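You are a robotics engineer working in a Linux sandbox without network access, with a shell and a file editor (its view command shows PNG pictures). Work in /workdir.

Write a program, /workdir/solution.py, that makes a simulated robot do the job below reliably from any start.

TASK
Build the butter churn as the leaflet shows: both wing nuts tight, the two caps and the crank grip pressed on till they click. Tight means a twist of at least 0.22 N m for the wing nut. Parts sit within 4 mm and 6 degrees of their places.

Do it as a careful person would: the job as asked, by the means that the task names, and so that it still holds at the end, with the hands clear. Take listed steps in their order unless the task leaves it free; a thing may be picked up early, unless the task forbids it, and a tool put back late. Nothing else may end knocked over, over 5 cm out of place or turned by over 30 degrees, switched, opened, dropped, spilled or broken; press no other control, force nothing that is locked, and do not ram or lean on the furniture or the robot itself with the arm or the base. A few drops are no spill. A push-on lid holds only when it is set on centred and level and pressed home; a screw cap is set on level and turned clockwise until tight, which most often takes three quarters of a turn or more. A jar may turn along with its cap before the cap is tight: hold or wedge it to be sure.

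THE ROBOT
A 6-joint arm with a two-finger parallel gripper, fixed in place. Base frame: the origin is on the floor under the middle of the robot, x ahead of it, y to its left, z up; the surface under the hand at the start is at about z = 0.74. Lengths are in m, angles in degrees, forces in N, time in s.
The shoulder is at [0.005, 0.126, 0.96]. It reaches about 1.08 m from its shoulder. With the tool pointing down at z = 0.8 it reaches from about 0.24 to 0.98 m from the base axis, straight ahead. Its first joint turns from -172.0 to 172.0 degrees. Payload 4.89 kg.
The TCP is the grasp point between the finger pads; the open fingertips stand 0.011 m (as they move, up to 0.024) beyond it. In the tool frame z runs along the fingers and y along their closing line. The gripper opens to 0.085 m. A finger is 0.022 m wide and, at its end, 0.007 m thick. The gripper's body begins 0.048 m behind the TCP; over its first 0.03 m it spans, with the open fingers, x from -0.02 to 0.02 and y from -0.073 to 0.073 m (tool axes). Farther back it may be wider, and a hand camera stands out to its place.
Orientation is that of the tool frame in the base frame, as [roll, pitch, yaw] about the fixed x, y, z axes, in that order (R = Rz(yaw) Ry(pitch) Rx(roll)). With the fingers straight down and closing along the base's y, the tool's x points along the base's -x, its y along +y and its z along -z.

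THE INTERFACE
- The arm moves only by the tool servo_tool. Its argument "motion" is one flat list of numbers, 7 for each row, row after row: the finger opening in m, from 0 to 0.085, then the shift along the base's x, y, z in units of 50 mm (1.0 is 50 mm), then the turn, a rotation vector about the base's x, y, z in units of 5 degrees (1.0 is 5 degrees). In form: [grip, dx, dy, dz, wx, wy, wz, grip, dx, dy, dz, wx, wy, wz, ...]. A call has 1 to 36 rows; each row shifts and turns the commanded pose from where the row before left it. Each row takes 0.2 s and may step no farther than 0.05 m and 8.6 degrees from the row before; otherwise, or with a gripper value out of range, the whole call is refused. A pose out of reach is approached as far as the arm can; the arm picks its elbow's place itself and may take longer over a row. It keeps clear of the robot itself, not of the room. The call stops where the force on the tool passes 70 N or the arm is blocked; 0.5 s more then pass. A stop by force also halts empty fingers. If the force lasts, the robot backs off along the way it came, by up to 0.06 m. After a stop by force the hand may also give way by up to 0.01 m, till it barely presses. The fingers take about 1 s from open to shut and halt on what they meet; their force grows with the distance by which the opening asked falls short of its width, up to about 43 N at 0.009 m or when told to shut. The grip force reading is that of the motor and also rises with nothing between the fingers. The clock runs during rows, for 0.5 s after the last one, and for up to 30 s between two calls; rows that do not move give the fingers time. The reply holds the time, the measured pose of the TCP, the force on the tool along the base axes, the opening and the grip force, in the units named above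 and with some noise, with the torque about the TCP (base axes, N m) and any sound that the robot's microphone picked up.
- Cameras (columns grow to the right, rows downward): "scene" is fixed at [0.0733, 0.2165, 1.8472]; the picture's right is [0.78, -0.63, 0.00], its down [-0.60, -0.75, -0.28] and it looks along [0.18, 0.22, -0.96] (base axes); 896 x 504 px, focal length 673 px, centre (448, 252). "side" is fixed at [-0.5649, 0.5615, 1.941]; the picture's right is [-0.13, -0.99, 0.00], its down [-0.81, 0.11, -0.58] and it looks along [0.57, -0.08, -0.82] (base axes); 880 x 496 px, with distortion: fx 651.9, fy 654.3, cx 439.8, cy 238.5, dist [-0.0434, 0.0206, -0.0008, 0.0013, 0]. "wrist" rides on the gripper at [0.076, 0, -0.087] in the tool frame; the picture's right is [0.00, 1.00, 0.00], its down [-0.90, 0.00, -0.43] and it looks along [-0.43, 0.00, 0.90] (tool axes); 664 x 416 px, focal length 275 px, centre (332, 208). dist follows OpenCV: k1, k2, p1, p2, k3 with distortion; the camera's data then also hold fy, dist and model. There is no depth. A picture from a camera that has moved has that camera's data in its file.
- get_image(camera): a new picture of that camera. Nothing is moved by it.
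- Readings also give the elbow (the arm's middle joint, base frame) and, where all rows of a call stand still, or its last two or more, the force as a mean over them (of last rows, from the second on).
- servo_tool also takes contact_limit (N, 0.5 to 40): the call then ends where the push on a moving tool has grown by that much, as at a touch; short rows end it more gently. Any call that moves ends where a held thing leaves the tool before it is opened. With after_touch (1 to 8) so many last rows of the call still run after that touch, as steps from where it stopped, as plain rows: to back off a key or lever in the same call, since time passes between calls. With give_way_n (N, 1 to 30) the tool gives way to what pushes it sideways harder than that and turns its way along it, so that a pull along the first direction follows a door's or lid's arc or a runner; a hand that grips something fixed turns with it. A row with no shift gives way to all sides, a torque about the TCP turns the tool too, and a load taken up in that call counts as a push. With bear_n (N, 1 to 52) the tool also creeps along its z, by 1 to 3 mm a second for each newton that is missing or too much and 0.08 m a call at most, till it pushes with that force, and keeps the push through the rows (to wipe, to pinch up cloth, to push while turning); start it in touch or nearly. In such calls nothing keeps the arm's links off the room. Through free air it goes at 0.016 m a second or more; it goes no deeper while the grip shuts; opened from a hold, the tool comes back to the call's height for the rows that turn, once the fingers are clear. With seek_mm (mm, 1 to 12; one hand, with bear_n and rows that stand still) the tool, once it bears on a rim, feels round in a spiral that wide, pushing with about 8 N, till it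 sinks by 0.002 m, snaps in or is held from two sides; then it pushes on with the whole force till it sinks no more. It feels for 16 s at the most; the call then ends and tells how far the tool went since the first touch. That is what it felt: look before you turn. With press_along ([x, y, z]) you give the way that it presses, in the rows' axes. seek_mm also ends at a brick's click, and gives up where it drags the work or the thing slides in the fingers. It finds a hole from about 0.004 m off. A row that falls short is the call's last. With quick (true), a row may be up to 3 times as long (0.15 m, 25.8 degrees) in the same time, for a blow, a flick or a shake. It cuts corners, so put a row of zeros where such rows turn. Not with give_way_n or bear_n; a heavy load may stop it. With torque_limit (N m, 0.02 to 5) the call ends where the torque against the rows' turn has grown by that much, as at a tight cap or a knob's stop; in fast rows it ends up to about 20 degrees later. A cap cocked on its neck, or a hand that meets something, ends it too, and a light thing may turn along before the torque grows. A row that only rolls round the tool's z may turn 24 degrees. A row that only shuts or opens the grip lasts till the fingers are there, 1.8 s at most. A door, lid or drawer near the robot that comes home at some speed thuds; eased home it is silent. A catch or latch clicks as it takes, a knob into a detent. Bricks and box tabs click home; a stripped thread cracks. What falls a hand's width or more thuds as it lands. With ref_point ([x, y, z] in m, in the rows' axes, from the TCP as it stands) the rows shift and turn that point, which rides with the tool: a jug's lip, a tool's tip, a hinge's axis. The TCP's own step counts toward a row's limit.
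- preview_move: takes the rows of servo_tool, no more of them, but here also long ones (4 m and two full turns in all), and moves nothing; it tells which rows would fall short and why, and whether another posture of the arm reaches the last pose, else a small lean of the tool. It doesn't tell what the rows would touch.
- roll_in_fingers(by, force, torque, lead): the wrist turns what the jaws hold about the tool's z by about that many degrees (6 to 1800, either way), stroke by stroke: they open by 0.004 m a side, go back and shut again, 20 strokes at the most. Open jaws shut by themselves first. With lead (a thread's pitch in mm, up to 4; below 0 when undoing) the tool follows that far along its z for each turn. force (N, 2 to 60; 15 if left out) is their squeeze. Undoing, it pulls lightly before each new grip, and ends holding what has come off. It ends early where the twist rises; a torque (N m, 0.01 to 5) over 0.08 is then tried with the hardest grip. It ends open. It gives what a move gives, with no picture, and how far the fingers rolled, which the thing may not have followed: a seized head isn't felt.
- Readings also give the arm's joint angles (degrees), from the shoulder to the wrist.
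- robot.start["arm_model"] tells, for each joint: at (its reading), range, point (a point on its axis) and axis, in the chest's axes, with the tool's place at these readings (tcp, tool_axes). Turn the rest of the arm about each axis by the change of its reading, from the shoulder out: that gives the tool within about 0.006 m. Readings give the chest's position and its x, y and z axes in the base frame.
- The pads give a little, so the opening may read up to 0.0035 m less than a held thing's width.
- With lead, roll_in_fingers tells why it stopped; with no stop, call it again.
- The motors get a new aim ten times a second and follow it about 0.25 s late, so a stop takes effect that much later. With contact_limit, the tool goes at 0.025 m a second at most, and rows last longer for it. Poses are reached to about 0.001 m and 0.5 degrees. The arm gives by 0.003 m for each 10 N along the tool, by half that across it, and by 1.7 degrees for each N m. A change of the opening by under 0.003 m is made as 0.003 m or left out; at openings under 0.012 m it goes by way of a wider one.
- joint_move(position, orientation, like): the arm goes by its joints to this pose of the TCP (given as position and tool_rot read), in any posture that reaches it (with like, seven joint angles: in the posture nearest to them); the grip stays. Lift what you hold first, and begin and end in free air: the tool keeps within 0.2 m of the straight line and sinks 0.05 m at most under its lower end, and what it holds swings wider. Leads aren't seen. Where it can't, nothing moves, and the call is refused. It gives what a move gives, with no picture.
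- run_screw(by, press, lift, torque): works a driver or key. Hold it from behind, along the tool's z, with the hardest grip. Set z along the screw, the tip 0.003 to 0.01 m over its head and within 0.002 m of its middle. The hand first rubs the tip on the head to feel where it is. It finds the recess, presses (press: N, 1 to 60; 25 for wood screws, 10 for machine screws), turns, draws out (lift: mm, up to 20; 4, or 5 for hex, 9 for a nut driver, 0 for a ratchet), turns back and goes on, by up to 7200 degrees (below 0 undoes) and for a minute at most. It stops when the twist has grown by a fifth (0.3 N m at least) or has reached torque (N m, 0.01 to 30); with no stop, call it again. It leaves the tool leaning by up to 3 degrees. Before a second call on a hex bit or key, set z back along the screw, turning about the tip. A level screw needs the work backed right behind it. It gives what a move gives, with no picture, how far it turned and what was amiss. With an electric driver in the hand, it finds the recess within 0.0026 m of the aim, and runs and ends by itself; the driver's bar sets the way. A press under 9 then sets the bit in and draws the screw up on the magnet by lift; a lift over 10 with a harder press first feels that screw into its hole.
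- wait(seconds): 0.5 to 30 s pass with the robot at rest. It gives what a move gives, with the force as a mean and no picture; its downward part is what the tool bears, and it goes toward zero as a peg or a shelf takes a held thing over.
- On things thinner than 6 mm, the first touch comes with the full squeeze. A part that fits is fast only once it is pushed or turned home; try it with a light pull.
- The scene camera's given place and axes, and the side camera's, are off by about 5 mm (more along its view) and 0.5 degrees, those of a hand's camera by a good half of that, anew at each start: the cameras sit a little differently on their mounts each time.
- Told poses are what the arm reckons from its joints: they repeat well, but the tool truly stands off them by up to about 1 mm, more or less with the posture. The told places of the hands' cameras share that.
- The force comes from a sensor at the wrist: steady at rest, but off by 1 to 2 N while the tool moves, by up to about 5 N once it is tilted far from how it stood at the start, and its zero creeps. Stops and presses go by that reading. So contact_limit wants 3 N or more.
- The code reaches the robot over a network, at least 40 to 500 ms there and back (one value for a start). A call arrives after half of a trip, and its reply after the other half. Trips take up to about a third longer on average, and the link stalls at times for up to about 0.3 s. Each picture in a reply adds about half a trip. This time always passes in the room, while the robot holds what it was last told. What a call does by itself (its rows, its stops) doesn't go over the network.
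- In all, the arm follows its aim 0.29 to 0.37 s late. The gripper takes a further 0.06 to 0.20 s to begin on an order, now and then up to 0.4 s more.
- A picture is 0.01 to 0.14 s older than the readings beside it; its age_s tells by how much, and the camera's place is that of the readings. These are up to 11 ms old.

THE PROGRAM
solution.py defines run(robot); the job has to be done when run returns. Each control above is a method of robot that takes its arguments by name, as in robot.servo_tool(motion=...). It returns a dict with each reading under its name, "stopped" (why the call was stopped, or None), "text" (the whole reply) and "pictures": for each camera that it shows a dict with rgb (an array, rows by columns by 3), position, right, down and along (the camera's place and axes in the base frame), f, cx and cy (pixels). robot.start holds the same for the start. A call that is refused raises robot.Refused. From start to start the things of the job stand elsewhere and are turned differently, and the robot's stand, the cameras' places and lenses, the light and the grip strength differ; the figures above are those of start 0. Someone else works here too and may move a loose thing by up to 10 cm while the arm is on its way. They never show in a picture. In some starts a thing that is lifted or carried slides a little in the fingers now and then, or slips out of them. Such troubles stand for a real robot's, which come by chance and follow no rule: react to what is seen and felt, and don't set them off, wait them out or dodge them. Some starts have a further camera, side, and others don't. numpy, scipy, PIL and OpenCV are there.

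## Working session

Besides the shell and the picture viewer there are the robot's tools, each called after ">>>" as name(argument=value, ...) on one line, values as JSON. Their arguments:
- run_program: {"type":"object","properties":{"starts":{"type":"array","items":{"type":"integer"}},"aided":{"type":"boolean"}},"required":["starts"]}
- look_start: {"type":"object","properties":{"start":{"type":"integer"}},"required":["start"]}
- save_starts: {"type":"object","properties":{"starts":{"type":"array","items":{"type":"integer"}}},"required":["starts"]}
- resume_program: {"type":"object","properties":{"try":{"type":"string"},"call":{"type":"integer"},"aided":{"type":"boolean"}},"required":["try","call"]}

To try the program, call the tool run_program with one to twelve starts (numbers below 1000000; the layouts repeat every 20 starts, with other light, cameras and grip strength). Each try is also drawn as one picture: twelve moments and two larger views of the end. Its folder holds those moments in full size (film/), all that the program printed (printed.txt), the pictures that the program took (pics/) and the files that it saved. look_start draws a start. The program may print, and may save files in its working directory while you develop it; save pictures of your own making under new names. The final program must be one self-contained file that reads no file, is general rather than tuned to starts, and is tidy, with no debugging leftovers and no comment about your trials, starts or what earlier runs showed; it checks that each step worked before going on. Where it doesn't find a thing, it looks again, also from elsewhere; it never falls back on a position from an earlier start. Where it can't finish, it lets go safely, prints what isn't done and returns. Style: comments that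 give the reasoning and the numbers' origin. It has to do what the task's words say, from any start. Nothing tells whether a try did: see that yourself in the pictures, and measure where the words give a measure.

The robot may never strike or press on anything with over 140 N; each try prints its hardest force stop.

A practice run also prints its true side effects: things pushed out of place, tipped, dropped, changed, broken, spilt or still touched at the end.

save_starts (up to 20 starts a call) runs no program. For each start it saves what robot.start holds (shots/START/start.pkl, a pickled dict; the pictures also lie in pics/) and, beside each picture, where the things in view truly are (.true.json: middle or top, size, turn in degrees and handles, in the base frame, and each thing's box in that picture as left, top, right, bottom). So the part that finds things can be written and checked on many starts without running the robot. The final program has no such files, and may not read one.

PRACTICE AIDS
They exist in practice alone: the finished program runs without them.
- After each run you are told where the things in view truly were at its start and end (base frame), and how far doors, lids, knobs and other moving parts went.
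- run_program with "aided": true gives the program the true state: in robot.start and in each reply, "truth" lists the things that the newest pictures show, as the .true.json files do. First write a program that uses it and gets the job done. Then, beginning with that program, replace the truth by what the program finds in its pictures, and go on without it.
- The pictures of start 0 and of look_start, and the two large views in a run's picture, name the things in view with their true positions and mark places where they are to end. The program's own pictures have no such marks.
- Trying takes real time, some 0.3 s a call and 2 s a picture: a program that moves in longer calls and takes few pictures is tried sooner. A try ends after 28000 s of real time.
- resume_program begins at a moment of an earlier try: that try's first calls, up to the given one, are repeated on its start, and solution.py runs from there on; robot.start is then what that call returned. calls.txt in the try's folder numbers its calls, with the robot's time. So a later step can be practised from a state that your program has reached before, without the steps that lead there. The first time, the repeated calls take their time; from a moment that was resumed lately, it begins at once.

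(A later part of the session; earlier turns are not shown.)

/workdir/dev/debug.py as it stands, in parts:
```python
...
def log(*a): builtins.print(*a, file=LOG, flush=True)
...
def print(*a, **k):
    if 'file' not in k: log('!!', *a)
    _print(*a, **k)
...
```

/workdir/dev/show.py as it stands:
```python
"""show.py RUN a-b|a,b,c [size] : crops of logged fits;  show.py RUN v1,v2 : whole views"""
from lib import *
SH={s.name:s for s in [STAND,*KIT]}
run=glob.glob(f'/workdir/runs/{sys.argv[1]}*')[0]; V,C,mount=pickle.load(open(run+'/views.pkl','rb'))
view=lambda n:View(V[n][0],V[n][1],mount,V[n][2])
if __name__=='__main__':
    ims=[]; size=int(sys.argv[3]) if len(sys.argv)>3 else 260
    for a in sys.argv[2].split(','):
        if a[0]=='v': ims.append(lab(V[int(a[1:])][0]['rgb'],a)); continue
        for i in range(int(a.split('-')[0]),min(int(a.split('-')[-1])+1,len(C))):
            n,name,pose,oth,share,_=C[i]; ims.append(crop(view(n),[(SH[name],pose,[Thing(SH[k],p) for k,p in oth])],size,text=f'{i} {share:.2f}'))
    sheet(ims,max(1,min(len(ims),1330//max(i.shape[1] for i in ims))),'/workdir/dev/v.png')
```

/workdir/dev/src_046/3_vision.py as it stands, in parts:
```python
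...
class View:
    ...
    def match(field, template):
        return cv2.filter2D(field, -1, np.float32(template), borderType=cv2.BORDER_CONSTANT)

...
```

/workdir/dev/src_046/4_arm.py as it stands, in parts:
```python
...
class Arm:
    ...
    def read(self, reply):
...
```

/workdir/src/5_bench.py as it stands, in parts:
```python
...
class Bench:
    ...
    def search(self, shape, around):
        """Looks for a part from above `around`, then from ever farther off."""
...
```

>>> run_program(starts=[600,601,602,603,604,605,606,607,608,609,610,611])

```text
start 600: the program ran to its end; ended at 1164 s after 531 calls; force stops 0; side effects: none; picture: runs/047_start600/film.png
truly, at the start (base frame, m): churn stand middle [0.273, 0.418, 0.83], turned -34.0 degrees; rubber seat middle [0.174, 0.703, 0.754], turned -31.0 degrees; churn pot middle [0.042, 0.778, 0.796], turned -31.0 degrees; square shaft middle [0.098, 0.51, 0.83], turned -31.0 degrees; wooden dasher middle [0.035, 0.56, 0.754], turned -31.0 degrees; wooden dasher middle [0.114, 0.613, 0.754], turned -31.0 degrees; wooden spacer middle [0.359, 0.209, 0.754], turned -43.0 degrees; splash lid middle [-0.044, 0.642, 0.754], turned -31.0 degrees; churn bridge middle [0.587, 0.285, 0.777], turned -43.0 degrees; flanged bush middle [0.403, 0.256, 0.75], turned -43.0 degrees; small gear middle [0.41, 0.161, 0.756], turned -43.0 degrees; thrust washer middle [0.454, 0.209, 0.754], turned -43.0 degrees; crank wheel middle [0.519, 0.08, 0.761], turned -43.0 degrees; wing nut middle [0.458, 0.308, 0.753], turned 27.0 degrees; wing nut middle [0.51, 0.273, 0.753], turned 27.0 degrees; shaft cap middle [0.506, 0.181, 0.751], turned -43.0 degrees
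truly, at the end (base frame, m): churn stand middle [0.273, 0.417, 0.83], turned -35.0 degrees; rubber seat middle [0.272, 0.417, 0.766], turned -138.0 degrees; churn pot middle [0.272, 0.416, 0.821], turned -106.0 degrees; square shaft middle [0.273, 0.416, 0.859], turned -124.0 degrees; wooden dasher middle [0.273, 0.416, 0.805], turned -33.0 degrees; wooden dasher middle [0.273, 0.416, 0.845], turned -36.0 degrees; wooden spacer middle [0.272, 0.416, 0.825], turned -22.0 degrees; splash lid middle [0.273, 0.416, 0.878], turned -65.0 degrees; churn bridge middle [0.258, 0.396, 0.921], turned -35.0 degrees; flanged bush middle [0.273, 0.417, 0.906], turned 30.0 degrees; small gear middle [0.274, 0.417, 0.924], turned -33.0 degrees; thrust washer middle [0.243, 0.373, 0.91], turned -32.0 degrees; crank wheel middle [0.243, 0.373, 0.929], turned -35.0 degrees; wing nut middle [0.203, 0.465, 0.917], turned 125.0 degrees; wing nut middle [0.343, 0.369, 0.917], turned 133.0 degrees; shaft cap middle [0.274, 0.416, 0.944], turned -3.0 degrees
The churn is built.

start 601: the program ran to its end; ended at 1148 s after 540 calls; force stops 0; side effects: none; picture: runs/047_start601/film.png
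truly, at the start (base frame, m): churn stand middle [0.343, 0.44, 0.83], turned -44.0 degrees; rubber seat middle [0.248, 0.658, 0.754], turned -42.0 degrees; churn pot middle [0.133, 0.757, 0.796], turned -42.0 degrees; square shaft middle [0.136, 0.483, 0.83], turned -42.0 degrees; wooden dasher middle [0.084, 0.544, 0.754], turned -42.0 degrees; wooden dasher middle [0.172, 0.581, 0.754], turned -42.0 degrees; wooden spacer middle [0.41, 0.19, 0.754], turned -40.0 degrees; splash lid middle [0.023, 0.641, 0.754], turned -42.0 degrees; churn bridge middle [0.74, 0.284, 0.776], turned 59.0 degrees; flanged bush middle [0.452, 0.24, 0.75], turned -40.0 degrees; small gear middle [0.464, 0.145, 0.756], turned -40.0 degrees; thrust washer middle [0.506, 0.195, 0.754], turned -40.0 degrees; crank wheel middle [0.577, 0.07, 0.761], turned -40.0 degrees; wing nut middle [0.504, 0.294, 0.753], turned 30.0 degrees; wing nut middle [0.558, 0.262, 0.753], turned 30.0 degrees; shaft cap middle [0.559, 0.17, 0.751], turned -40.0 degrees
truly, at the end (base frame, m): churn stand middle [0.342, 0.44, 0.83], turned -44.0 degrees; rubber seat middle [0.342, 0.44, 0.766], turned -142.0 degrees; churn pot middle [0.342, 0.439, 0.821], turned -126.0 degrees; square shaft middle [0.342, 0.439, 0.859], turned -134.0 degrees; wooden dasher middle [0.341, 0.439, 0.845], turned -44.0 degrees; wooden dasher middle [0.341, 0.439, 0.805], turned -43.0 degrees; wooden spacer middle [0.342, 0.439, 0.825], turned -12.0 degrees; splash lid middle [0.342, 0.439, 0.878], turned -86.0 degrees; churn bridge middle [0.325, 0.421, 0.921], turned -44.0 degrees; flanged bush middle [0.342, 0.439, 0.906], turned 25.0 degrees; small gear middle [0.342, 0.439, 0.924], turned -44.0 degrees; thrust washer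 middle [0.306, 0.402, 0.91], turned -20.0 degrees; crank wheel middle [0.306, 0.402, 0.929], turned -44.0 degrees; wing nut middle [0.404, 0.381, 0.917], turned 113.0 degrees; wing nut middle [0.28, 0.498, 0.917], turned 122.0 degrees; shaft cap middle [0.342, 0.439, 0.944], turned -9.0 degrees
The churn is built.

start 602: the program ran to its end; ended at 1231 s after 550 calls; force stops 0; side effects: none; picture: runs/047_start602/film.png
truly, at the start (base frame, m): churn stand middle [0.55, 0.506, 0.83], turned -48.0 degrees; rubber seat middle [0.426, 0.688, 0.754], turned -45.0 degrees; churn pot middle [0.315, 0.792, 0.796], turned -45.0 degrees; square shaft middle [0.306, 0.518, 0.83], turned -45.0 degrees; wooden dasher middle [0.257, 0.582, 0.754], turned -45.0 degrees; wooden dasher middle [0.346, 0.615, 0.754], turned -45.0 degrees; wooden spacer middle [0.607, 0.254, 0.754], turned -51.0 degrees; splash lid middle [0.2, 0.681, 0.754], turned -45.0 degrees; churn bridge middle [0.849, 0.371, 0.777], turned 152.0 degrees; flanged bush middle [0.657, 0.295, 0.75], turned -51.0 degrees; small gear middle [0.652, 0.2, 0.756], turned -51.0 degrees; thrust washer middle [0.702, 0.241, 0.754], turned -51.0 degrees; crank wheel middle [0.749, 0.105, 0.761], turned -51.0 degrees; wing nut middle [0.719, 0.339, 0.753], turned 19.0 degrees; wing nut middle [0.766, 0.297, 0.753], turned 19.0 degrees; shaft cap middle [0.75, 0.206, 0.751], turned -51.0 degrees
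truly, at the end (base frame, m): churn stand middle [0.55, 0.506, 0.83], turned -48.0 degrees; rubber seat middle [0.549, 0.506, 0.766], turned 166.0 degrees; churn pot middle [0.549, 0.506, 0.821], turned -117.0 degrees; square shaft middle [0.549, 0.506, 0.859], turned -138.0 degrees; wooden dasher middle [0.549, 0.506, 0.845], turned -46.0 degrees; wooden dasher middle [0.549, 0.506, 0.805], turned -47.0 degrees; wooden spacer middle [0.549, 0.506, 0.825], turned -24.0 degrees; splash lid middle [0.55, 0.506, 0.878], turned -78.0 degrees; churn bridge middle [0.53, 0.489, 0.921], turned -48.0 degrees; flanged bush middle [0.549, 0.506, 0.906], turned 21.0 degrees; small gear middle [0.549, 0.506, 0.924], turned -48.0 degrees; thrust washer middle [0.51, 0.471, 0.91], turned -36.0 degrees; crank wheel middle [0.51, 0.471, 0.929], turned -48.0 degrees; wing nut middle [0.606, 0.443, 0.917], turned 109.0 degrees; wing nut middle [0.493, 0.57, 0.917], turned 116.0 degrees; shaft cap middle [0.549, 0.506, 0.944], turned -24.0 degrees
The wing nut is no longer where it was.
The churn is built.

start 603: the program ran to its end; ended at 1243 s after 547 calls; force stops 0; side effects: none; picture: runs/047_start603/film.png
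truly, at the start (base frame, m): churn stand middle [0.474, 0.486, 0.83], turned -49.0 degrees; rubber seat middle [0.397, 0.726, 0.754], turned -43.0 degrees; churn pot middle [0.254, 0.824, 0.796], turned 136.0 degrees; square shaft middle [0.281, 0.553, 0.83], turned -43.0 degrees; wooden dasher middle [0.23, 0.616, 0.754], turned -43.0 degrees; wooden dasher middle [0.319, 0.651, 0.754], turned -43.0 degrees; wooden spacer middle [0.557, 0.317, 0.754], turned -52.0 degrees; splash lid middle [0.171, 0.713, 0.754], turned -43.0 degrees; churn bridge middle [0.855, 0.362, 0.777], turned 142.0 degrees; flanged bush middle [0.609, 0.357, 0.75], turned -52.0 degrees; small gear middle [0.6, 0.262, 0.756], turned -52.0 degrees; thrust washer middle [0.652, 0.302, 0.754], turned -52.0 degrees; crank wheel middle [0.695, 0.164, 0.761], turned -52.0 degrees; wing nut middle [0.671, 0.399, 0.753], turned 18.0 degrees; wing nut middle [0.717, 0.356, 0.753], turned 18.0 degrees; shaft cap middle [0.698, 0.266, 0.751], turned -52.0 degrees
truly, at the end (base frame, m): churn stand middle [0.474, 0.486, 0.83], turned -49.0 degrees; rubber seat middle [0.473, 0.485, 0.766], turned -148.0 degrees; churn pot middle [0.473, 0.485, 0.821], turned 62.0 degrees; square shaft middle [0.474, 0.485, 0.859], turned -140.0 degrees; wooden dasher middle [0.474, 0.485, 0.845], turned -51.0 degrees; wooden dasher middle [0.474, 0.485, 0.805], turned -51.0 degrees; wooden spacer middle [0.474, 0.485, 0.825], turned -36.0 degrees; splash lid middle [0.474, 0.485, 0.878], turned -77.0 degrees; churn bridge middle [0.455, 0.469, 0.921], turned -49.0 degrees; flanged bush middle [0.474, 0.485, 0.906], turned -118.0 degrees; small gear middle [0.474, 0.485, 0.924], turned -50.0 degrees; thrust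 washer middle [0.435, 0.45, 0.91], turned -40.0 degrees; crank wheel middle [0.435, 0.451, 0.929], turned -49.0 degrees; wing nut middle [0.529, 0.422, 0.917], turned 112.0 degrees; wing nut middle [0.418, 0.55, 0.917], turned 120.0 degrees; shaft cap middle [0.474, 0.485, 0.944], turned -26.0 degrees
The churn is built.

start 604: the program ran to its end; ended at 1255 s after 557 calls; force stops 0; side effects: none; picture: runs/047_start604/film.png
truly, at the start (base frame, m): churn stand middle [0.457, 0.466, 0.83], turned -49.0 degrees; rubber seat middle [0.373, 0.73, 0.754], turned -37.0 degrees; churn pot middle [0.249, 0.818, 0.796], turned -37.0 degrees; square shaft middle [0.277, 0.546, 0.83], turned -37.0 degrees; wooden dasher middle [0.219, 0.602, 0.754], turned -37.0 degrees; wooden dasher middle [0.304, 0.647, 0.754], turned -37.0 degrees; wooden spacer middle [0.548, 0.235, 0.754], turned -45.0 degrees; splash lid middle [0.15, 0.693, 0.754], turned -37.0 degrees; churn bridge middle [0.779, 0.303, 0.777], turned -45.0 degrees; flanged bush middle [0.594, 0.281, 0.75], turned -45.0 degrees; small gear middle [0.598, 0.186, 0.756], turned -45.0 degrees; thrust washer middle [0.644, 0.232, 0.754], turned -45.0 degrees; crank wheel middle [0.703, 0.101, 0.761], turned -45.0 degrees; wing nut middle [0.651, 0.331, 0.753], turned 25.0 degrees; wing nut middle [0.702, 0.294, 0.753], turned 25.0 degrees; shaft cap middle [0.695, 0.202, 0.751], turned -45.0 degrees
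truly, at the end (base frame, m): churn stand middle [0.457, 0.465, 0.83], turned -49.0 degrees; rubber seat middle [0.457, 0.465, 0.766], turned -145.0 degrees; churn pot middle [0.457, 0.465, 0.821], turned -111.0 degrees; square shaft middle [0.457, 0.466, 0.859], turned -138.0 degrees; wooden dasher middle [0.457, 0.466, 0.845], turned -47.0 degrees; wooden dasher middle [0.457, 0.466, 0.805], turned -47.0 degrees; wooden spacer middle [0.458, 0.466, 0.825], turned -1.0 degrees; splash lid middle [0.458, 0.466, 0.878], turned -71.0 degrees; churn bridge middle [0.438, 0.45, 0.921], turned -49.0 degrees; flanged bush middle [0.457, 0.466, 0.906], turned 11.0 degrees; small gear middle [0.457, 0.466, 0.924], turned -48.0 degrees; thrust washer middle [0.418, 0.431, 0.91], turned -29.0 degrees; crank wheel middle [0.418, 0.432, 0.929], turned -49.0 degrees; wing nut middle [0.513, 0.402, 0.917], turned 109.0 degrees; wing nut middle [0.401, 0.529, 0.917], turned 114.0 degrees; shaft cap middle [0.457, 0.466, 0.944], turned -20.0 degrees
The rubber seat: a move was cut short (stopped in row 7: the held thing left the tool; the commanded pose is now the measured one).
The churn is built.

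start 605: the program ran to its end; ended at 1424 s after 560 calls; force stops 0; side effects: none; picture: runs/047_start605/film.png
truly, at the start (base frame, m): churn stand middle [0.439, 0.519, 0.83], turned -29.0 degrees; rubber seat middle [0.332, 0.738, 0.754], turned -42.0 degrees; churn pot middle [0.215, 0.866, 0.796], turned -43.0 degrees; square shaft middle [0.22, 0.563, 0.83], turned -42.0 degrees; wooden dasher middle [0.167, 0.624, 0.754], turned -42.0 degrees; wooden dasher middle [0.255, 0.662, 0.754], turned -42.0 degrees; wooden spacer middle [0.49, 0.279, 0.754], turned -52.0 degrees; splash lid middle [0.106, 0.721, 0.754], turned -42.0 degrees; churn bridge middle [0.8, 0.362, 0.773], turned 144.0 degrees; flanged bush middle [0.541, 0.319, 0.75], turned -52.0 degrees; small gear middle [0.533, 0.224, 0.756], turned -52.0 degrees; thrust washer middle [0.585, 0.264, 0.754], turned -52.0 degrees; crank wheel middle [0.628, 0.127, 0.761], turned -52.0 degrees; wing nut middle [0.604, 0.362, 0.753], turned 18.0 degrees; wing nut middle [0.65, 0.319, 0.753], turned 18.0 degrees; shaft cap middle [0.632, 0.229, 0.751], turned -52.0 degrees
truly, at the end (base frame, m): churn stand middle [0.439, 0.519, 0.83], turned -29.0 degrees; rubber seat middle [0.439, 0.519, 0.766], turned -126.0 degrees; churn pot middle [0.438, 0.518, 0.821], turned -113.0 degrees; square shaft middle [0.439, 0.518, 0.859], turned -119.0 degrees; wooden dasher middle [0.439, 0.518, 0.845], turned -29.0 degrees; wooden dasher middle [0.439, 0.518, 0.805], turned -23.0 degrees; wooden spacer middle [0.439, 0.519, 0.825], turned -10.0 degrees; splash lid middle [0.439, 0.518, 0.878], turned -54.0 degrees; churn bridge middle [0.427, 0.497, 0.921], turned -29.0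 degrees; flanged bush middle [0.44, 0.519, 0.906], turned -21.0 degrees; small gear middle [0.44, 0.519, 0.924], turned -29.0 degrees; thrust washer middle [0.414, 0.473, 0.91], turned -18.0 degrees; crank wheel middle [0.414, 0.473, 0.929], turned -28.0 degrees; wing nut middle [0.365, 0.56, 0.917], turned 130.0 degrees; wing nut middle [0.513, 0.477, 0.917], turned 135.0 degrees; shaft cap middle [0.44, 0.519, 0.944], turned -6.0 degrees
The churn is built.

start 606: the program ran to its end; ended at 1391 s after 561 calls; force stops 0; side effects: none; picture: runs/047_start606/film.png
truly, at the start (base frame, m): churn stand middle [0.448, 0.403, 0.83], turned -49.0 degrees; rubber seat middle [0.356, 0.617, 0.754], turned -45.0 degrees; churn pot middle [0.258, 0.728, 0.796], turned -9.0 degrees; square shaft middle [0.235, 0.448, 0.83], turned -45.0 degrees; wooden dasher middle [0.186, 0.511, 0.754], turned -45.0 degrees; wooden dasher middle [0.276, 0.544, 0.754], turned -45.0 degrees; wooden spacer middle [0.546, 0.161, 0.754], turned -39.0 degrees; splash lid middle [0.129, 0.61, 0.754], turned -45.0 degrees; churn bridge middle [0.769, 0.251, 0.777], turned -39.0 degrees; flanged bush middle [0.587, 0.211, 0.75], turned -39.0 degrees; small gear middle [0.6, 0.116, 0.756], turned -39.0 degrees; thrust washer middle [0.641, 0.167, 0.754], turned -39.0 degrees; crank wheel middle [0.714, 0.042, 0.761], turned -39.0 degrees; wing nut middle [0.639, 0.266, 0.753], turned 31.0 degrees; wing nut middle [0.693, 0.234, 0.753], turned 31.0 degrees; shaft cap middle [0.695, 0.142, 0.751], turned -39.0 degrees
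truly, at the end (base frame, m): churn stand middle [0.447, 0.403, 0.83], turned -49.0 degrees; rubber seat middle [0.447, 0.403, 0.766], turned -151.0 degrees; churn pot middle [0.447, 0.402, 0.821], turned -84.0 degrees; square shaft middle [0.448, 0.402, 0.859], turned -139.0 degrees; wooden dasher middle [0.448, 0.403, 0.845], turned -50.0 degrees; wooden dasher middle [0.448, 0.402, 0.805], turned -50.0 degrees; wooden spacer middle [0.448, 0.402, 0.825], turned -24.0 degrees; splash lid middle [0.448, 0.402, 0.878], turned -79.0 degrees; churn bridge middle [0.429, 0.387, 0.921], turned -50.0 degrees; flanged bush middle [0.448, 0.403, 0.906], turned 18.0 degrees; small gear middle [0.449, 0.403, 0.924], turned -50.0 degrees; thrust washer middle [0.408, 0.369, 0.91], turned -60.0 degrees; crank wheel middle [0.408, 0.369, 0.929], turned -49.0 degrees; wing nut middle [0.503, 0.338, 0.917], turned 105.0 degrees; wing nut middle [0.392, 0.467, 0.917], turned 118.0 degrees; shaft cap middle [0.448, 0.403, 0.944], turned -14.0 degrees
The wing nut: a move was cut short (stopped in row 6: the held thing left the tool; the commanded pose is now the measured one).
The crank wheel: a move was cut short (stopped in row 5: the held thing left the tool; the commanded pose is now the measured one).
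The churn is built.

start 607: the program ran to its end; ended at 1223 s after 551 calls; force stops 0; side effects: none; picture: runs/047_start607/film.png
truly, at the start (base frame, m): churn stand middle [0.263, 0.489, 0.83], turned -50.0 degrees; rubber seat middle [0.188, 0.774, 0.754], turned -36.0 degrees; churn pot middle [0.062, 0.86, 0.796], turned -36.0 degrees; square shaft middle [0.096, 0.588, 0.83], turned -36.0 degrees; wooden dasher middle [0.037, 0.643, 0.754], turned -36.0 degrees; wooden dasher middle [0.12, 0.69, 0.754], turned -36.0 degrees; wooden spacer middle [0.323, 0.282, 0.754], turned -48.0 degrees; splash lid middle [-0.034, 0.732, 0.754], turned -36.0 degrees; churn bridge middle [0.577, 0.429, 0.777], turned 150.0 degrees; flanged bush middle [0.371, 0.325, 0.75], turned -48.0 degrees; small gear middle [0.369, 0.23, 0.756], turned -48.0 degrees; thrust washer middle [0.418, 0.273, 0.754], turned -48.0 degrees; crank wheel middle [0.47, 0.139, 0.761], turned -48.0 degrees; wing nut middle [0.431, 0.371, 0.753], turned 22.0 degrees; wing nut middle [0.479, 0.331, 0.753], turned 22.0 degrees; shaft cap middle [0.467, 0.24, 0.751], turned -48.0 degrees
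truly, at the end (base frame, m): churn stand middle [0.263, 0.489, 0.83], turned -51.0 degrees; rubber seat middle [0.262, 0.488, 0.766], turned -158.0 degrees; churn pot middle [0.263, 0.488, 0.821], turned -127.0 degrees; square shaft middle [0.263, 0.488, 0.859], turned -142.0 degrees; wooden dasher middle [0.263, 0.488, 0.845], turned -51.0 degrees; wooden dasher middle [0.262, 0.488, 0.805], turned -52.0 degrees; wooden spacer middle [0.262, 0.488, 0.825], turned -58.0 degrees; splash lid middle [0.263, 0.488, 0.878], turned -86.0 degrees; churn bridge middle [0.243, 0.473, 0.921], turned -51.0 degrees; flanged bush middle [0.263, 0.489, 0.906], turned -116.0 degrees; small gear middle [0.263, 0.489, 0.924], turned -52.0 degrees; thrust washer middle [0.222, 0.455, 0.91], turned -37.0 degrees; crank wheel middle [0.222, 0.456, 0.929], turned -51.0 degrees; wing nut middle [0.317, 0.423, 0.917], turned 112.0 degrees; wing nut middle [0.209, 0.554, 0.917], turned 117.0 degrees; shaft cap middle [0.263, 0.489, 0.944], turned -39.0 degrees
The churn is built.

start 608: the program ran to its end; ended at 1245 s after 564 calls; force stops 0; side effects: none; picture: runs/047_start608/film.png
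truly, at the start (base frame, m): churn stand middle [0.278, 0.528, 0.83], turned -50.0 degrees; rubber seat middle [0.214, 0.759, 0.754], turned -45.0 degrees; churn pot middle [0.095, 0.878, 0.796], turned 180.0 degrees; square shaft middle [0.094, 0.589, 0.83], turned -45.0 degrees; wooden dasher middle [0.045, 0.653, 0.754], turned -45.0 degrees; wooden dasher middle [0.134, 0.686, 0.754], turned -45.0 degrees; wooden spacer middle [0.395, 0.275, 0.754], turned -38.0 degrees; splash lid middle [-0.012, 0.752, 0.754], turned -45.0 degrees; churn bridge middle [0.657, 0.428, 0.777], turned 122.0 degrees; flanged bush middle [0.434, 0.326, 0.75], turned -38.0 degrees; small gear middle [0.45, 0.232, 0.756], turned -38.0 degrees; thrust washer middle [0.49, 0.284, 0.754], turned -38.0 degrees; crank wheel middle [0.566, 0.161, 0.761], turned -38.0 degrees; wing nut middle [0.484, 0.383, 0.753], turned 32.0 degrees; wing nut middle [0.539, 0.353, 0.753], turned 32.0 degrees; shaft cap middle [0.544, 0.261, 0.751], turned -38.0 degrees
truly, at the end (base frame, m): churn stand middle [0.278, 0.528, 0.83], turned -50.0 degrees; rubber seat middle [0.278, 0.528, 0.766], turned -166.0 degrees; churn pot middle [0.278, 0.528, 0.821], turned 88.0 degrees; square shaft middle [0.278, 0.528, 0.859], turned -139.0 degrees; wooden dasher middle [0.278, 0.528, 0.845], turned -49.0 degrees; wooden dasher middle [0.278, 0.528, 0.805], turned -50.0 degrees; wooden spacer middle [0.279, 0.528, 0.825], turned -45.0 degrees; splash lid middle [0.278, 0.527, 0.878], turned -95.0 degrees; churn bridge middle [0.26, 0.512, 0.921], turned -50.0 degrees; flanged bush middle [0.279, 0.529, 0.906], turned 20.0 degrees; small gear middle [0.279, 0.529, 0.924], turned -49.0 degrees; thrust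 washer middle [0.239, 0.494, 0.91], turned -27.0 degrees; crank wheel middle [0.239, 0.494, 0.929], turned -50.0 degrees; wing nut middle [0.223, 0.593, 0.917], turned 114.0 degrees; wing nut middle [0.333, 0.463, 0.917], turned -63.0 degrees; shaft cap middle [0.279, 0.529, 0.944], turned -27.0 degrees
The churn is built.

start 609: the program ran to its end; ended at 1387 s after 548 calls; force stops 0; side effects: none; picture: runs/047_start609/film.png
truly, at the start (base frame, m): churn stand middle [0.445, 0.439, 0.83], turned -38.0 degrees; rubber seat middle [0.35, 0.701, 0.754], turned -41.0 degrees; churn pot middle [0.237, 0.789, 0.796], turned -56.0 degrees; square shaft middle [0.242, 0.523, 0.83], turned -41.0 degrees; wooden dasher middle [0.188, 0.583, 0.754], turned -41.0 degrees; wooden dasher middle [0.276, 0.623, 0.754], turned -41.0 degrees; wooden spacer middle [0.499, 0.234, 0.754], turned -45.0 degrees; splash lid middle [0.125, 0.678, 0.754], turned -41.0 degrees; churn bridge middle [0.791, 0.292, 0.777], turned -39.0 degrees; flanged bush middle [0.545, 0.28, 0.75], turned -45.0 degrees; small gear middle [0.548, 0.185, 0.756], turned -45.0 degrees; thrust washer middle [0.594, 0.231, 0.754], turned -45.0 degrees; crank wheel middle [0.654, 0.1, 0.761], turned -45.0 degrees; wing nut middle [0.602, 0.33, 0.753], turned 25.0 degrees; wing nut middle [0.652, 0.293, 0.753], turned 25.0 degrees; shaft cap middle [0.645, 0.201, 0.751], turned -45.0 degrees
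truly, at the end (base frame, m): churn stand middle [0.445, 0.439, 0.83], turned -38.0 degrees; rubber seat middle [0.445, 0.439, 0.766], turned -134.0 degrees; churn pot middle [0.445, 0.439, 0.821], turned -122.0 degrees; square shaft middle [0.445, 0.439, 0.859], turned -128.0 degrees; wooden dasher middle [0.445, 0.44, 0.845], turned -39.0 degrees; wooden dasher middle [0.445, 0.44, 0.805], turned -39.0 degrees; wooden spacer middle [0.445, 0.439, 0.825], turned -31.0 degrees; splash lid middle [0.446, 0.439, 0.878], turned -61.0 degrees; churn bridge middle [0.43, 0.42, 0.921], turned -38.0 degrees; flanged bush middle [0.446, 0.44, 0.906], turned 22.0 degrees; small gear middle [0.446, 0.44, 0.924], turned -38.0 degrees; thrust washer middle [0.413, 0.399, 0.91], turned -56.0 degrees; crank wheel middle [0.414, 0.399, 0.929], turned -37.0 degrees; wing nut middle [0.378, 0.492, 0.917], turned 124.0 degrees; wing nut middle [0.512, 0.387, 0.917], turned 127.0 degrees; shaft cap middle [0.445, 0.439, 0.944], turned -8.0 degrees
The churn is built.

start 610: the program ran to its end; ended at 517 s after 256 calls; force stops 0; side effects: none; picture: runs/047_start610/film.png
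truly, at the start (base frame, m): churn stand middle [0.407, 0.358, 0.83], turned -35.0 degrees; rubber seat middle [0.32, 0.582, 0.754], turned -45.0 degrees; churn pot middle [0.209, 0.686, 0.796], turned -45.0 degrees; square shaft middle [0.2, 0.412, 0.83], turned -45.0 degrees; wooden dasher middle [0.151, 0.476, 0.754], turned -45.0 degrees; wooden dasher middle [0.24, 0.509, 0.754], turned -45.0 degrees; wooden spacer middle [0.489, 0.112, 0.754], turned -40.0 degrees; splash lid middle [0.094, 0.575, 0.754], turned -45.0 degrees; churn bridge middle [0.781, 0.21, 0.777], turned 142.0 degrees; flanged bush middle [0.531, 0.161, 0.75], turned -40.0 degrees; small gear middle [0.543, 0.066, 0.756], turned -40.0 degrees; thrust washer middle [0.585, 0.116, 0.754], turned -40.0 degrees; crank wheel middle [0.655, -0.01, 0.761], turned -40.0 degrees; wing nut middle [0.584, 0.215, 0.753], turned 30.0 degrees; wing nut middle [0.637, 0.183, 0.753], turned 30.0 degrees; shaft cap middle [0.638, 0.09, 0.751], turned -40.0 degrees
truly, at the end (base frame, m): churn stand middle [0.407, 0.358, 0.83], turned -35.0 degrees; rubber seat middle [0.411, 0.364, 0.775], turned -137.0 degrees; churn pot middle [0.209, 0.686, 0.796], turned -45.0 degrees; square shaft middle [0.2, 0.412, 0.83], turned -45.0 degrees; wooden dasher middle [0.151, 0.476, 0.754], turned -45.0 degrees; wooden dasher middle [0.24, 0.509, 0.754], turned -45.0 degrees; wooden spacer middle [0.489, 0.112, 0.754], turned -40.0 degrees; splash lid middle [0.094, 0.575, 0.754], turned -45.0 degrees; churn bridge middle [0.781, 0.21, 0.777], turned 142.0 degrees; flanged bush middle [0.531, 0.161, 0.75], turned -40.0 degrees; small gear middle [0.543, 0.066, 0.756], turned -40.0 degrees; thrust washer middle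 [0.585, 0.116, 0.754], turned -40.0 degrees; crank wheel middle [0.655, -0.01, 0.761], turned -40.0 degrees; wing nut middle [0.584, 0.215, 0.753], turned 30.0 degrees; wing nut middle [0.637, 0.183, 0.753], turned 30.0 degrees; shaft cap middle [0.638, 0.09, 0.751], turned -40.0 degrees
The rubber seat: the hand met something on its way down.
The rubber seat is no longer where it was.
The rubber seat: the rubber seat is nowhere to be seen.
The rubber seat: the rubber seat is nowhere to be seen.
The rubber seat: the rubber seat is nowhere to be seen.
The rubber seat: the rubber seat is nowhere to be seen.
The rubber seat: the rubber seat is nowhere to be seen.
Given up: the rubber seat could not be built in. Not built in: rubber seat, pot, shaft, dasher, spacer, dasher, splash lid, bridge, thrust washer, flanged bush, wing nut, wing nut, small gear, crank wheel, black cap, yellow cap, crank grip.

start 611: the program ran to its end; ended at 1463 s after 575 calls; force stops 0; side effects: none; picture: runs/047_start611/film.png
truly, at the start (base frame, m): churn stand middle [0.457, 0.49, 0.83], turned -41.0 degrees; rubber seat middle [0.375, 0.728, 0.754], turned -40.0 degrees; churn pot middle [0.256, 0.823, 0.796], turned -40.0 degrees; square shaft middle [0.269, 0.549, 0.83], turned -40.0 degrees; wooden dasher middle [0.215, 0.609, 0.754], turned -40.0 degrees; wooden dasher middle [0.301, 0.649, 0.754], turned -40.0 degrees; wooden spacer middle [0.486, 0.245, 0.754], turned -47.0 degrees; splash lid middle [0.15, 0.703, 0.754], turned -40.0 degrees; churn bridge middle [0.807, 0.338, 0.774], turned 177.0 degrees; flanged bush middle [0.534, 0.29, 0.75], turned -47.0 degrees; small gear middle [0.534, 0.194, 0.756], turned -47.0 degrees; thrust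 washer middle [0.582, 0.239, 0.754], turned -47.0 degrees; crank wheel middle [0.638, 0.106, 0.761], turned -47.0 degrees; wing nut middle [0.592, 0.338, 0.753], turned 23.0 degrees; wing nut middle [0.642, 0.299, 0.753], turned 23.0 degrees; shaft cap middle [0.632, 0.208, 0.751], turned -47.0 degrees
truly, at the end (base frame, m): churn stand middle [0.456, 0.49, 0.83], turned -41.0 degrees; rubber seat middle [0.456, 0.489, 0.766], turned 179.0 degrees; churn pot middle [0.456, 0.489, 0.821], turned -107.0 degrees; square shaft middle [0.456, 0.489, 0.859], turned -131.0 degrees; wooden dasher middle [0.456, 0.489, 0.845], turned -41.0 degrees; wooden dasher middle [0.456, 0.489, 0.805], turned -41.0 degrees; wooden spacer middle [0.456, 0.489, 0.825], turned -8.0 degrees; splash lid middle [0.455, 0.489, 0.878], turned -65.0 degrees; churn bridge middle [0.439, 0.47, 0.921], turned -41.0 degrees; flanged bush middle [0.456, 0.49, 0.906], turned 34.0 degrees; small gear middle [0.457, 0.49, 0.924], turned -41.0 degrees; thrust washer middle [0.421, 0.45, 0.91], turned -26.0 degrees; crank wheel middle [0.422, 0.45, 0.929], turned -41.0 degrees; wing nut middle [0.52, 0.434, 0.917], turned 125.0 degrees; wing nut middle [0.392, 0.545, 0.917], turned 125.0 degrees; shaft cap middle [0.456, 0.489, 0.944], turned -14.0 degrees
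The flanged bush: the fingers have missed it.
The churn is built.
```

```bash
cd /workdir; sed -n '/#####/,$p' runs/047_start610/log.txt | head -50 | cut -c1-260
```

```text
##### rubber seat
  85 find rubber seat v[10] 0.78 [320.72 581.52 751.98  -0.     0.     0.  ] d [ 0.29  0.3   0.11  0.   -0.   -0.  ]
  86 pick rubber seat v[10, 11] 0.70 [320.76 581.59 751.95  -0.    -0.     0.  ] d [ 0.05  0.07 -0.03 -0.   -0.    0.  ]
  87 or_askew rubber seat v[10, 11] 0.71 [320.74 581.59 752.03  -0.33  -0.17  -0.01] d [-0.02 -0.66  0.04 -7.95 -0.17 -0.01]
  88 pick rubber seat v[11] 0.63 [320.77 581.88 751.64  -0.    -0.     0.  ] d [ 0.    0.29 -0.31 -0.   -0.    0.  ]
   #28 servo {'contact_limit': 6} [358.  559.4 777. ] yaw 59.9 F [0.3, 0.2, 0.5] T [-0.03, 0.03, 0.02] w 30.7 0.0 
   short pick -0.3 [ 0.08 -0.74]
  89 check_hold rubber seat v[12] 0.54 [  0.25  42.55 -25.55   0.78  -0.36 -59.9 ] d [-0.32 -0.35 -0.5   0.7  -0.31 -0.  ]
  90 check_hold rubber seat v[12] 0.51 [  0.23  42.49 -25.62   1.09  -0.19 -59.9 ] d [-0.34 -0.41 -0.58  1.   -0.14 -0.  ]
  91 check_hold rubber seat v[13] 0.58 [  0.35  42.66 -25.62   0.65  -0.18 -59.9 ] d [ 0.09  0.11 -0.08 -0.13  0.18 -0.  ]
  92 check_hold rubber seat v[13] 0.58 [  0.34  42.64 -25.64   0.64  -0.06 -59.9 ] d [ 0.09  0.09 -0.09 -0.14  0.3  -0.  ]
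  93 line_up stand v[13] 0.71 [406.41 358.04 740.21  -0.    -0.   -34.82] d [-0.39  0.33  0.48  0.   -0.   -0.02]
   #35 servo {'contact_limit': 8} [385.2 321.3 859.4] yaw -29.9 F [0.5, 0.1, 0.3] T [-0.01, 0.05, 0.0] w 4.7 0.0 ['stopped in row 23: the held thing left the tool; the commanded pose is now the measured one']
!! The rubber seat: the hand met something on its way down.
  94 find rubber seat v[14] 0.15 [355.03 578.17 752.03   0.    -0.     0.  ] d [34.26 -3.42  0.07  0.    0.   -0.  ]
  95 or_askew rubber seat v[14] 0.20 [356.07 581.19 754.41   1.46   2.87   0.19] d [ 1.04  2.36  2.34 -6.17  2.87  0.19]
!! The rubber seat is no longer where it was.
  96 or_askew rubber seat v[15, 16] 0.29 [211.29 749.25 748.93   0.25  12.     0.39] d [-3.75 -0.22  0.33 -7.37 12.    0.39]
  97 or_askew rubber seat v[15, 16] 0.31 [167.16 748.2  753.25   1.08  -4.42  -0.21] d [-0.73  0.55  0.01 -6.54 -4.42 -0.21]
  98 or_askew rubber seat v[15, 16] 0.29 [192.04 763.5  754.83   4.31  -1.33  -0.09] d [-0.43  0.56 -0.27 -3.32 -1.33 -0.09]
  99 or_askew rubber seat v[15, 16] 0.33 [173.02 757.06 754.42  -3.6    8.22  -0.07] d [  0.05   0.38   0.01 -11.23   8.22  -0.07]
  100 or_askew rubber seat v[20, 19, 16] 0.28 [651.65 284.53 746.42   3.02   0.26   0.02] d [ 2.15 -2.15 -1.98 -4.6   0.26  0.02]
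  101 or_askew rubber seat v[20, 16, 15, 19] 0.32 [687.   533.28 760.96   0.34   2.35   0.16] d [ 0.11 -0.77  1.1  -7.28  2.35  0.16]
  102 or_askew rubber seat v[20, 19, 16] 0.28 [651.65 284.53 746.42   3.02   0.26   0.02] d [ 2.15 -2.15 -1.98 -4.6   0.26  0.02]
  103 or_askew rubber seat v[21, 20, 16, 15] 0.32 [689.41 533.31 754.42  -6.64  -3.16  -0.28] d [ -0.95  -2.51   0.52 -14.26  -3.16  -0.28]
  104 or_askew rubber seat v[21, 20, 17] 0.26 [684.53 839.78 762.31   5.76   2.16   0.14] d [-1.78 -1.38  4.24 -1.87  2.16  0.14]
  105 or_askew rubber seat v[29, 28, 20, 27] 0.30 [656.39 281.6  743.4    3.31  -6.9   -0.46] d [ 1.75 -1.08 -3.74 -4.31 -6.9  -0.46]
  106 or_askew rubber seat v[29, 21, 28, 16] 0.31 [762.97 470.4  744.55 -10.95   5.06  -0.34] d [  2.19  -0.35  -3.13 -18.58   5.06  -0.34]
  107 or_askew rubber seat v[29, 20, 21, 28] 0.30 [763.94 455.39 759.6    6.61   4.37   0.29] d [-4.55  1.25  4.25 -1.02  4.37  0.29]
  108 or_askew rubber seat v[29, 28, 20, 27] 0.30 [656.39 281.6  743.4    3.31  -6.9   -0.46] d [ 1.75 -1.08 -3.74 -4.31 -6.9  -0.46]
  109 or_askew rubber seat v[30, 29, 21, 28] 0.28 [758.49 467.83 750.28   5.51   0.4    0.03] d [-0.07 -0.48  0.86 -2.12  0.4   0.03]
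  110 or_askew rubber seat v[30, 29, 20, 21] 0.28 [780.61 448.49 739.46   9.4    1.91   0.13] d [ 1.34 -1.32 -1.45  1.77  1.91  0.13]
  111 or_askew rubber seat v[30, 29, 21, 20] 0.30 [699.56 531.09 753.37   2.98  -0.43  -0.03] d [-0.52  0.03  1.35 -4.64 -0.43 -0.03]
  112 or_askew rubber seat v[30, 29, 20, 21] 0.32 [776.22 463.32 749.31   2.55   2.3    0.15] d [ 0.25 -0.63  0.93 -5.08  2.3   0.15]
  113 or_askew rubber seat v[30, 29, 21, 20] 0.30 [682.69 550.87 754.11  -0.69  -1.08  -0.07] d [-0.01 -0.39  0.   -8.32 -1.08 -0.07]
  114 or_askew rubber seat v[30, 21, 20, 18] 0.29 [795.23 675.   758.61   6.3    9.18  -0.06] d [-3.22 -1.46  2.95 -1.33  9.18 -0.06]
  115 or_askew rubber seat v[30, 31, 29, 21] 0.30 [700.36 529.9  751.27   4.31  -0.03  -0.  ] d [-0.35  0.12  1.32 -3.32 -0.03 -0.  ]
  116 or_askew rubber seat v[30, 29, 31, 20] 0.31 [775.94 463.33 751.04   4.59   3.53   0.24] d [ 0.14 -0.61  1.25 -3.03  3.53  0.24]
  117 or_askew rubber seat v[30, 31, 29, 21] 0.31 [682.11 550.36 754.82  -2.07   4.7   -0.04] d [-0.69 -0.75  0.16 -9.7   4.7  -0.04]
  118 or_askew rubber seat v[30, 31, 21, 20] 0.28 [795.38 674.98 758.38   3.92   8.53  -0.51] d [-2.   -0.94  1.57 -3.71  8.53 -0.51]
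  119 or_askew rubber seat v[22, 17, 32, 15] 0.26 [218.02 733.84 741.68   8.47  -4.73  -0.32] d [ 1.1   0.54 -2.88  0.84 -4.73 -0.32]
  120 or_askew rubber seat v[33, 22, 17, 32] 0.29 [216.66 733.54 743.25   5.77  -8.79   0.04] d [ 1.08 -0.11  0.62 -1.86 -8.79  0.04]
!! The rubber seat: the rubber seat is nowhere to be seen.
  121 or_askew rubber seat v[41, 40, 36, 37] 0.30 [766.84 469.42 749.54   5.49   3.45   0.23] d [ 0.26  1.78 -0.86 -2.14  3.45  0.23]
  122 or_askew rubber seat v[41, 40, 36, 35] 0.29 [655.56 281.96 744.98   1.6   -6.41  -0.43] d [ 1.56 -1.16 -2.61 -6.03 -6.41 -0.43]
  123 or_askew rubber seat v[41, 40, 36, 37] 0.33 [782.63 454.56 750.69  -2.38   7.22  -0.1 ] d [ -2.57  -1.34  -0.77 -10.     7.22  -0.1 ]
  124 or_askew rubber seat v[41, 36, 35, 37] 0.31 [710.09 547.32 746.75   1.61  -0.87  -0.06] d [ 0.72 -0.21 -0.82 -6.02 -0.87 -0.06]
  125 or_askew rubber seat v[41, 42, 40, 36] 0.32 [766.13 468.76 749.57  -8.54  -1.87   0.13] d [ -2.87  -1.2    1.9  -16.17  -1.87   0.13]
  126 or_askew rubber seat v[41, 40, 36, 42] 0.29 [655.58 281.8  744.66   2.27  -5.48  -0.37] d [ 1.53 -1.1  -2.61 -5.36 -5.48 -0.37]
  127 or_askew rubber seat v[41, 42, 40, 36] 0.33 [788.11 457.94 746.56   3.85   0.92   0.06] d [ 1.75  0.74 -2.26 -3.78  0.92  0.06]
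```

```bash
cd /workdir; grep -n -A22 '##### flanged bush' runs/047_start611/log.txt | cut -c1-220 | head -40
```

```text
235:##### flanged bush
236-  167 find flanged bush v[77] 0.92 [531.65 289.95 745.09   0.     0.    -0.  ] d [ 1.06  0.47 -0.12  0.    0.    0.  ]
237-  168 pick flanged bush v[77, 78] 0.77 [531.73 289.9  744.26  -0.     0.    -0.  ] d [ 0.08 -0.05 -0.83 -0.    0.    0.  ]
238-  169 or_askew flanged bush v[77, 78] 0.77 [531.4  290.06 744.35   0.96   1.85   0.35] d [ -0.33  -4.17  -0.73 -20.21   1.85   0.35]
239-  170 pick flanged bush v[78] 0.64 [532.2  290.02 743.64  -0.     0.    -0.  ] d [ 0.47  0.12 -0.63 -0.    0.   -0.  ]
240-   #253 servo {'contact_limit': 6} [531.8 289.5 775.6] yaw 30.1 F [-1.0, 0.4, 0.4] T [-0.03, -0.15, -0.01] w 38.9 0.1 
241-   short pick 0.1 [ 0.07 -0.4 ]
242-   #254 servo {} [532.3 289.  778.6] yaw 30.1 F [-1.27, -0.22, 3.27] T [-0.04, -0.11, -0.02] w 12.9 0.1 ['stopped in row 2: the held thing left the tool; the commanded pose is now the measured one']
243-!! The flanged bush: the fingers have missed it.
244-  171 find flanged bush v[79] 0.93 [530.72 293.02 744.2   -0.     0.     0.  ] d [-1.01  3.13 -0.06  0.    0.    0.  ]
245-  172 pick flanged bush v[79, 80] 0.70 [530.77 293.16 743.64   0.     0.    -0.  ] d [ 0.05  0.14 -0.56  0.    0.   -0.  ]
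246-  173 or_askew flanged bush v[79, 80] 0.71 [530.57 293.99 744.06   4.78   1.12   0.21] d [ -0.2   -3.51  -0.39 -16.39   1.12   0.21]
247-  174 pick flanged bush v[80] 0.54 [530.84 293.46 743.84  -0.     0.    -0.  ] d [ 0.07  0.3   0.2  -0.   -0.   -0.  ]
248-   #268 servo {'contact_limit': 6} [530.6 293.5 774.9] yaw -30.1 F [-1.7, 0.4, 0.2] T [-0.03, -0.26, -0.01] w 38.9 0.1 
249-   short pick 0.0 [-0.17  0.34]
250-  175 check_hold flanged bush v[81] 0.50 [  0.18   0.1  -31.5    0.3   -0.27  30.  ] d [ 0.11  0.1  -0.04 -0.06 -0.29  0.  ]
251-  176 check_hold flanged bush v[81] 0.52 [  1.51   0.2  -32.67  -0.89  -2.79  30.01] d [ 1.44  0.2  -1.21 -1.25 -2.81  0.01]
252-  177 check_hold flanged bush v[82] 0.73 [  0.52   0.06 -31.56   0.22   0.01  30.  ] d [ 0.34 -0.04 -0.06 -0.08  0.28 -0.  ]
253-  178 check_hold flanged bush v[82] 0.73 [  1.04  -0.   -32.18  -0.27  -0.22  30.  ] d [ 0.86 -0.1  -0.68 -0.57  0.05  0.  ]
254-  179 line_up shaft v[82] 0.71 [ 454.48  488.76  771.65   -0.01   -0.52 -130.83] d [-0.   -0.01  0.   -0.05 -0.06 -0.36]
255-  180 check_hold flanged bush v[83] 0.76 [  0.61   0.01 -31.73   0.12   0.21  30.  ] d [ 0.09 -0.05 -0.17 -0.1   0.2  -0.  ]
256-  181 check_hold flanged bush v[83] 0.76 [  0.96  -0.03 -32.15  -0.22   0.08  30.  ] d [ 0.43 -0.09 -0.59 -0.44  0.07 -0.  ]
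257-  182 line_up shaft v[83] 0.62 [ 454.48  488.76  771.65   -0.02   -0.72 -130.87] d [ 0.    0.   -0.   -0.01 -0.2  -0.04]
```

```bash
cd /workdir/dev; python show.py 047_start610 v13,v19,v20,v21
```

```text
(no output)
```

View /workdir/dev/v.png

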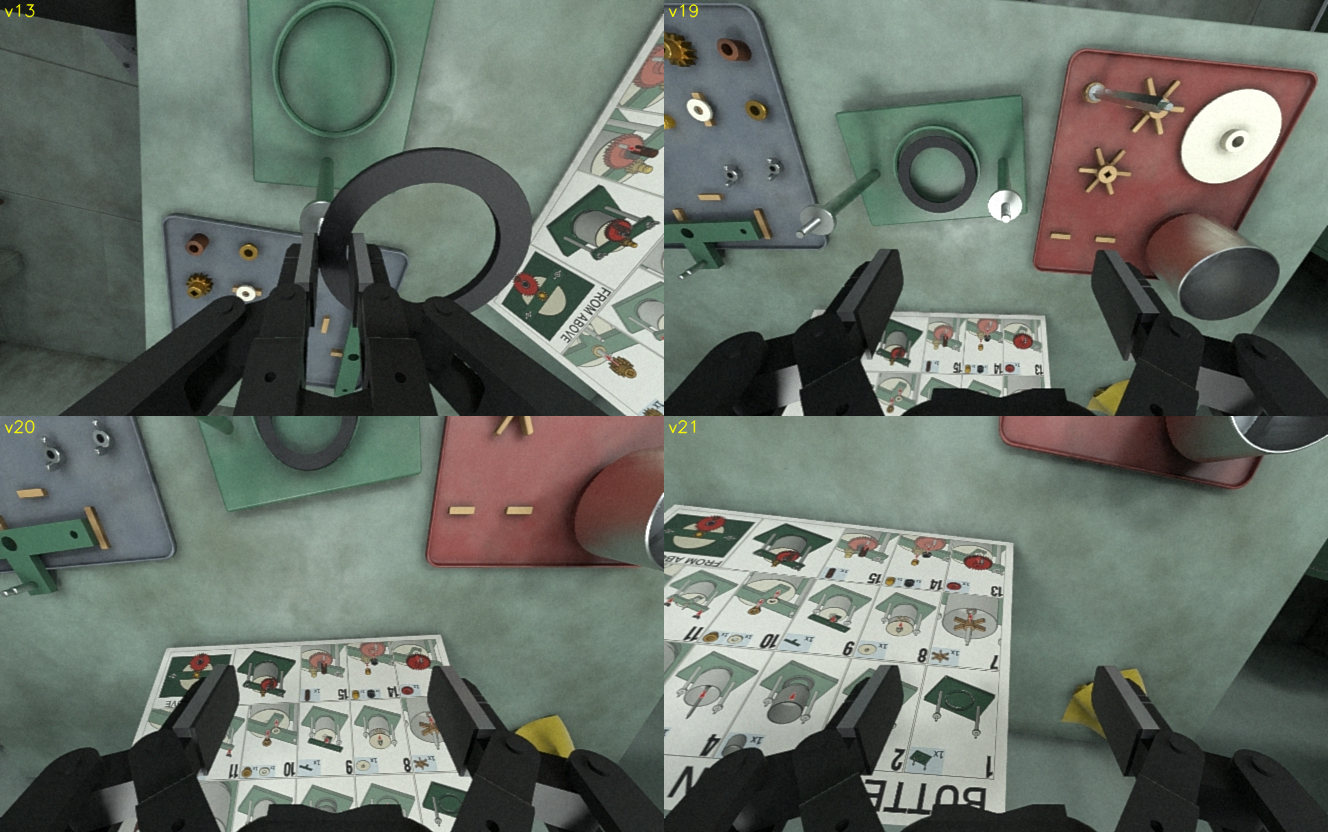

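```bash
cd /workdir; python - <<'EOF'
import glob,re
for f in sorted(glob.glob('runs/0[2-4]*/log.txt')):
    run=f.split('/')[1]
    if run[:3] in ('040','043','044','045','020','021'): continue
    part=None; last=''; grasp=None; L=open(f).read().split('\n')
    for i,l in enumerate(L):
        if l.startswith('#####'): part=l[6:]
        m=re.match(r'\s+\d+ (\w+) ',l)
        if m and m[1]!='or_askew': last=m[1]
        if 'short pick' in l:
            grasp=re.search(r'\[([^\]]*)\] yaw',L[i-1]); grasp=[float(x) for x in grasp[1].split()] if grasp else None
        if 'held thing left' in l and l.lstrip().startswith('#') and 'torque_limit' not in l and 'bear_n' not in l:
            p=[float(x) for x in re.search(r'\[([^\]]*)\] yaw',l)[1].split()]
            nxt=[x for x in L[i+1:i+3] if x.startswith('!!')]
            if nxt and grasp: print(run,part,'| after',last,'| from grasp: xy %.0f z %.0f'%(((p[0]-grasp[0])**2+(p[1]-grasp[1])**2)**.5,p[2]-grasp[2]),'|',nxt[0][3:].split(': ')[1][:22])
EOF
```

```text
022_start2 crank grip | after line_up | from grasp: xy 472 z 219 | a move was cut short (
023_start12 rubber seat | after check_hold | from grasp: xy 0 z 179 | a move was cut short (
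023_start4 rubber seat | after check_hold | from grasp: xy 0 z 174 | a move was cut short (Traceback (most recent call last):
  File "<stdin>", line 15, in <module>
IndexError: list index out of range
```

```bash
cd /workdir; cat > dev/slips.py <<'EOF'
import glob,re
for f in sorted(glob.glob('/workdir/runs/0[2-9]*/log.txt')):
    run=f.split('/')[-2]
    if run[:3] in ('040','043','044','045','020','021'): continue
    part=None; last=''; grasp=None; L=open(f).read().split('\n')
    for i,l in enumerate(L):
        if l.startswith('#####'): part=l[6:]
        m=re.match(r'\s+\d+ (\w+) ',l)
        if m and m[1]!='or_askew': last=m[1]
        if 'short pick' in l:
            grasp=re.search(r'\[([^\]]*)\] yaw',L[i-1]); grasp=[float(x) for x in grasp[1].split()] if grasp else None
        if 'held thing left' in l and l.lstrip().startswith('#') and 'torque_limit' not in l and 'bear_n' not in l:
            p=[float(x) for x in re.search(r'\[([^\]]*)\] yaw',l)[1].split()]
            nxt=[x for x in L[i+1:i+3] if x.startswith('!!')]
            if nxt and grasp: print(run,part,'| after',last,'| from grasp: xy %.0f z %.0f'%(((p[0]-grasp[0])**2+(p[1]-grasp[1])**2)**.5,p[2]-grasp[2]),'|',nxt[0][3:].split(': ')[-1][:0],re.search(r'row \d+',l)[0], '| end:',open(f.replace('log','printed')).read().strip().split('\n')[-1][:20])
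EOF
python dev/slips.py
```

```text
022_start2 crank grip | after line_up | from grasp: xy 472 z 219 |  row 3 | end: Given up: the crank 
023_start12 rubber seat | after check_hold | from grasp: xy 0 z 179 |  row 6 | end: TypeError: can't mul
023_start4 rubber seat | after check_hold | from grasp: xy 0 z 174 |  row 6 | end: Given up: the arm fe
024_start1 crank grip | after line_up | from grasp: xy 456 z 215 |  row 3 | end: The churn is built.
024_start10 crank grip | after line_up | from grasp: xy 453 z 215 |  row 3 | end: The churn is built.
024_start14 crank grip | after line_up | from grasp: xy 430 z 214 |  row 3 | end: The churn is built.
024_start3 bridge | after pick | from grasp: xy 0 z 25 |  row 7 | end: The churn is built.
024_start4 crank grip | after line_up | from grasp: xy 480 z 214 |  row 2 | end: The churn is built.
024_start5 thrust washer | after pick | from grasp: xy 0 z 1 |  row 1 | end: Given up: the finger
024_start6 crank grip | after line_up | from grasp: xy 484 z 216 |  row 3 | end: The churn is built.
024_start9 crank grip | after line_up | from grasp: xy 419 z 215 |  row 3 | end: The churn is built.
027_start11 crank grip | after line_up | from grasp: xy 429 z 216 |  row 3 | end: The churn is built.
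030_start101 shaft | after check_hold | from grasp: xy 0 z 154 |  row 5 | end: The churn is built.
033_start210 rubber seat | after pick | from grasp: xy 0 z 25 |  row 7 | end: The churn is built.
033_start210 small gear | after check_hold | from grasp: xy 0 z 184 |  row 6 | end: The churn is built.
033_start223 rubber seat | after pick | from grasp: xy 0 z 24 |  row 7 | end: The churn is built.
033_start223 rubber seat | after check_hold | from grasp: xy 1 z 147 |  row 5 | end: The churn is built.
036_start319 wing nut | after check_hold | from grasp: xy 9 z 218 |  row 10 | end: Given up: the wing n
047_start604 rubber seat | after pick | from grasp: xy 0 z 25 |  row 7 | end: The churn is built.
047_start606 wing nut | after pick | from grasp: xy 0 z 25 |  row 6 | end: The churn is built.
047_start606 crank wheel | after check_hold | from grasp: xy 0 z 176 |  row 5 | end: The churn is built.
047_start610 rubber seat | after line_up | from grasp: xy 240 z 82 |  row 23 | end: Given up: the rubber
047_start611 flanged bush | after pick | from grasp: xy 1 z 3 |  row 2 | end: The churn is built.
```

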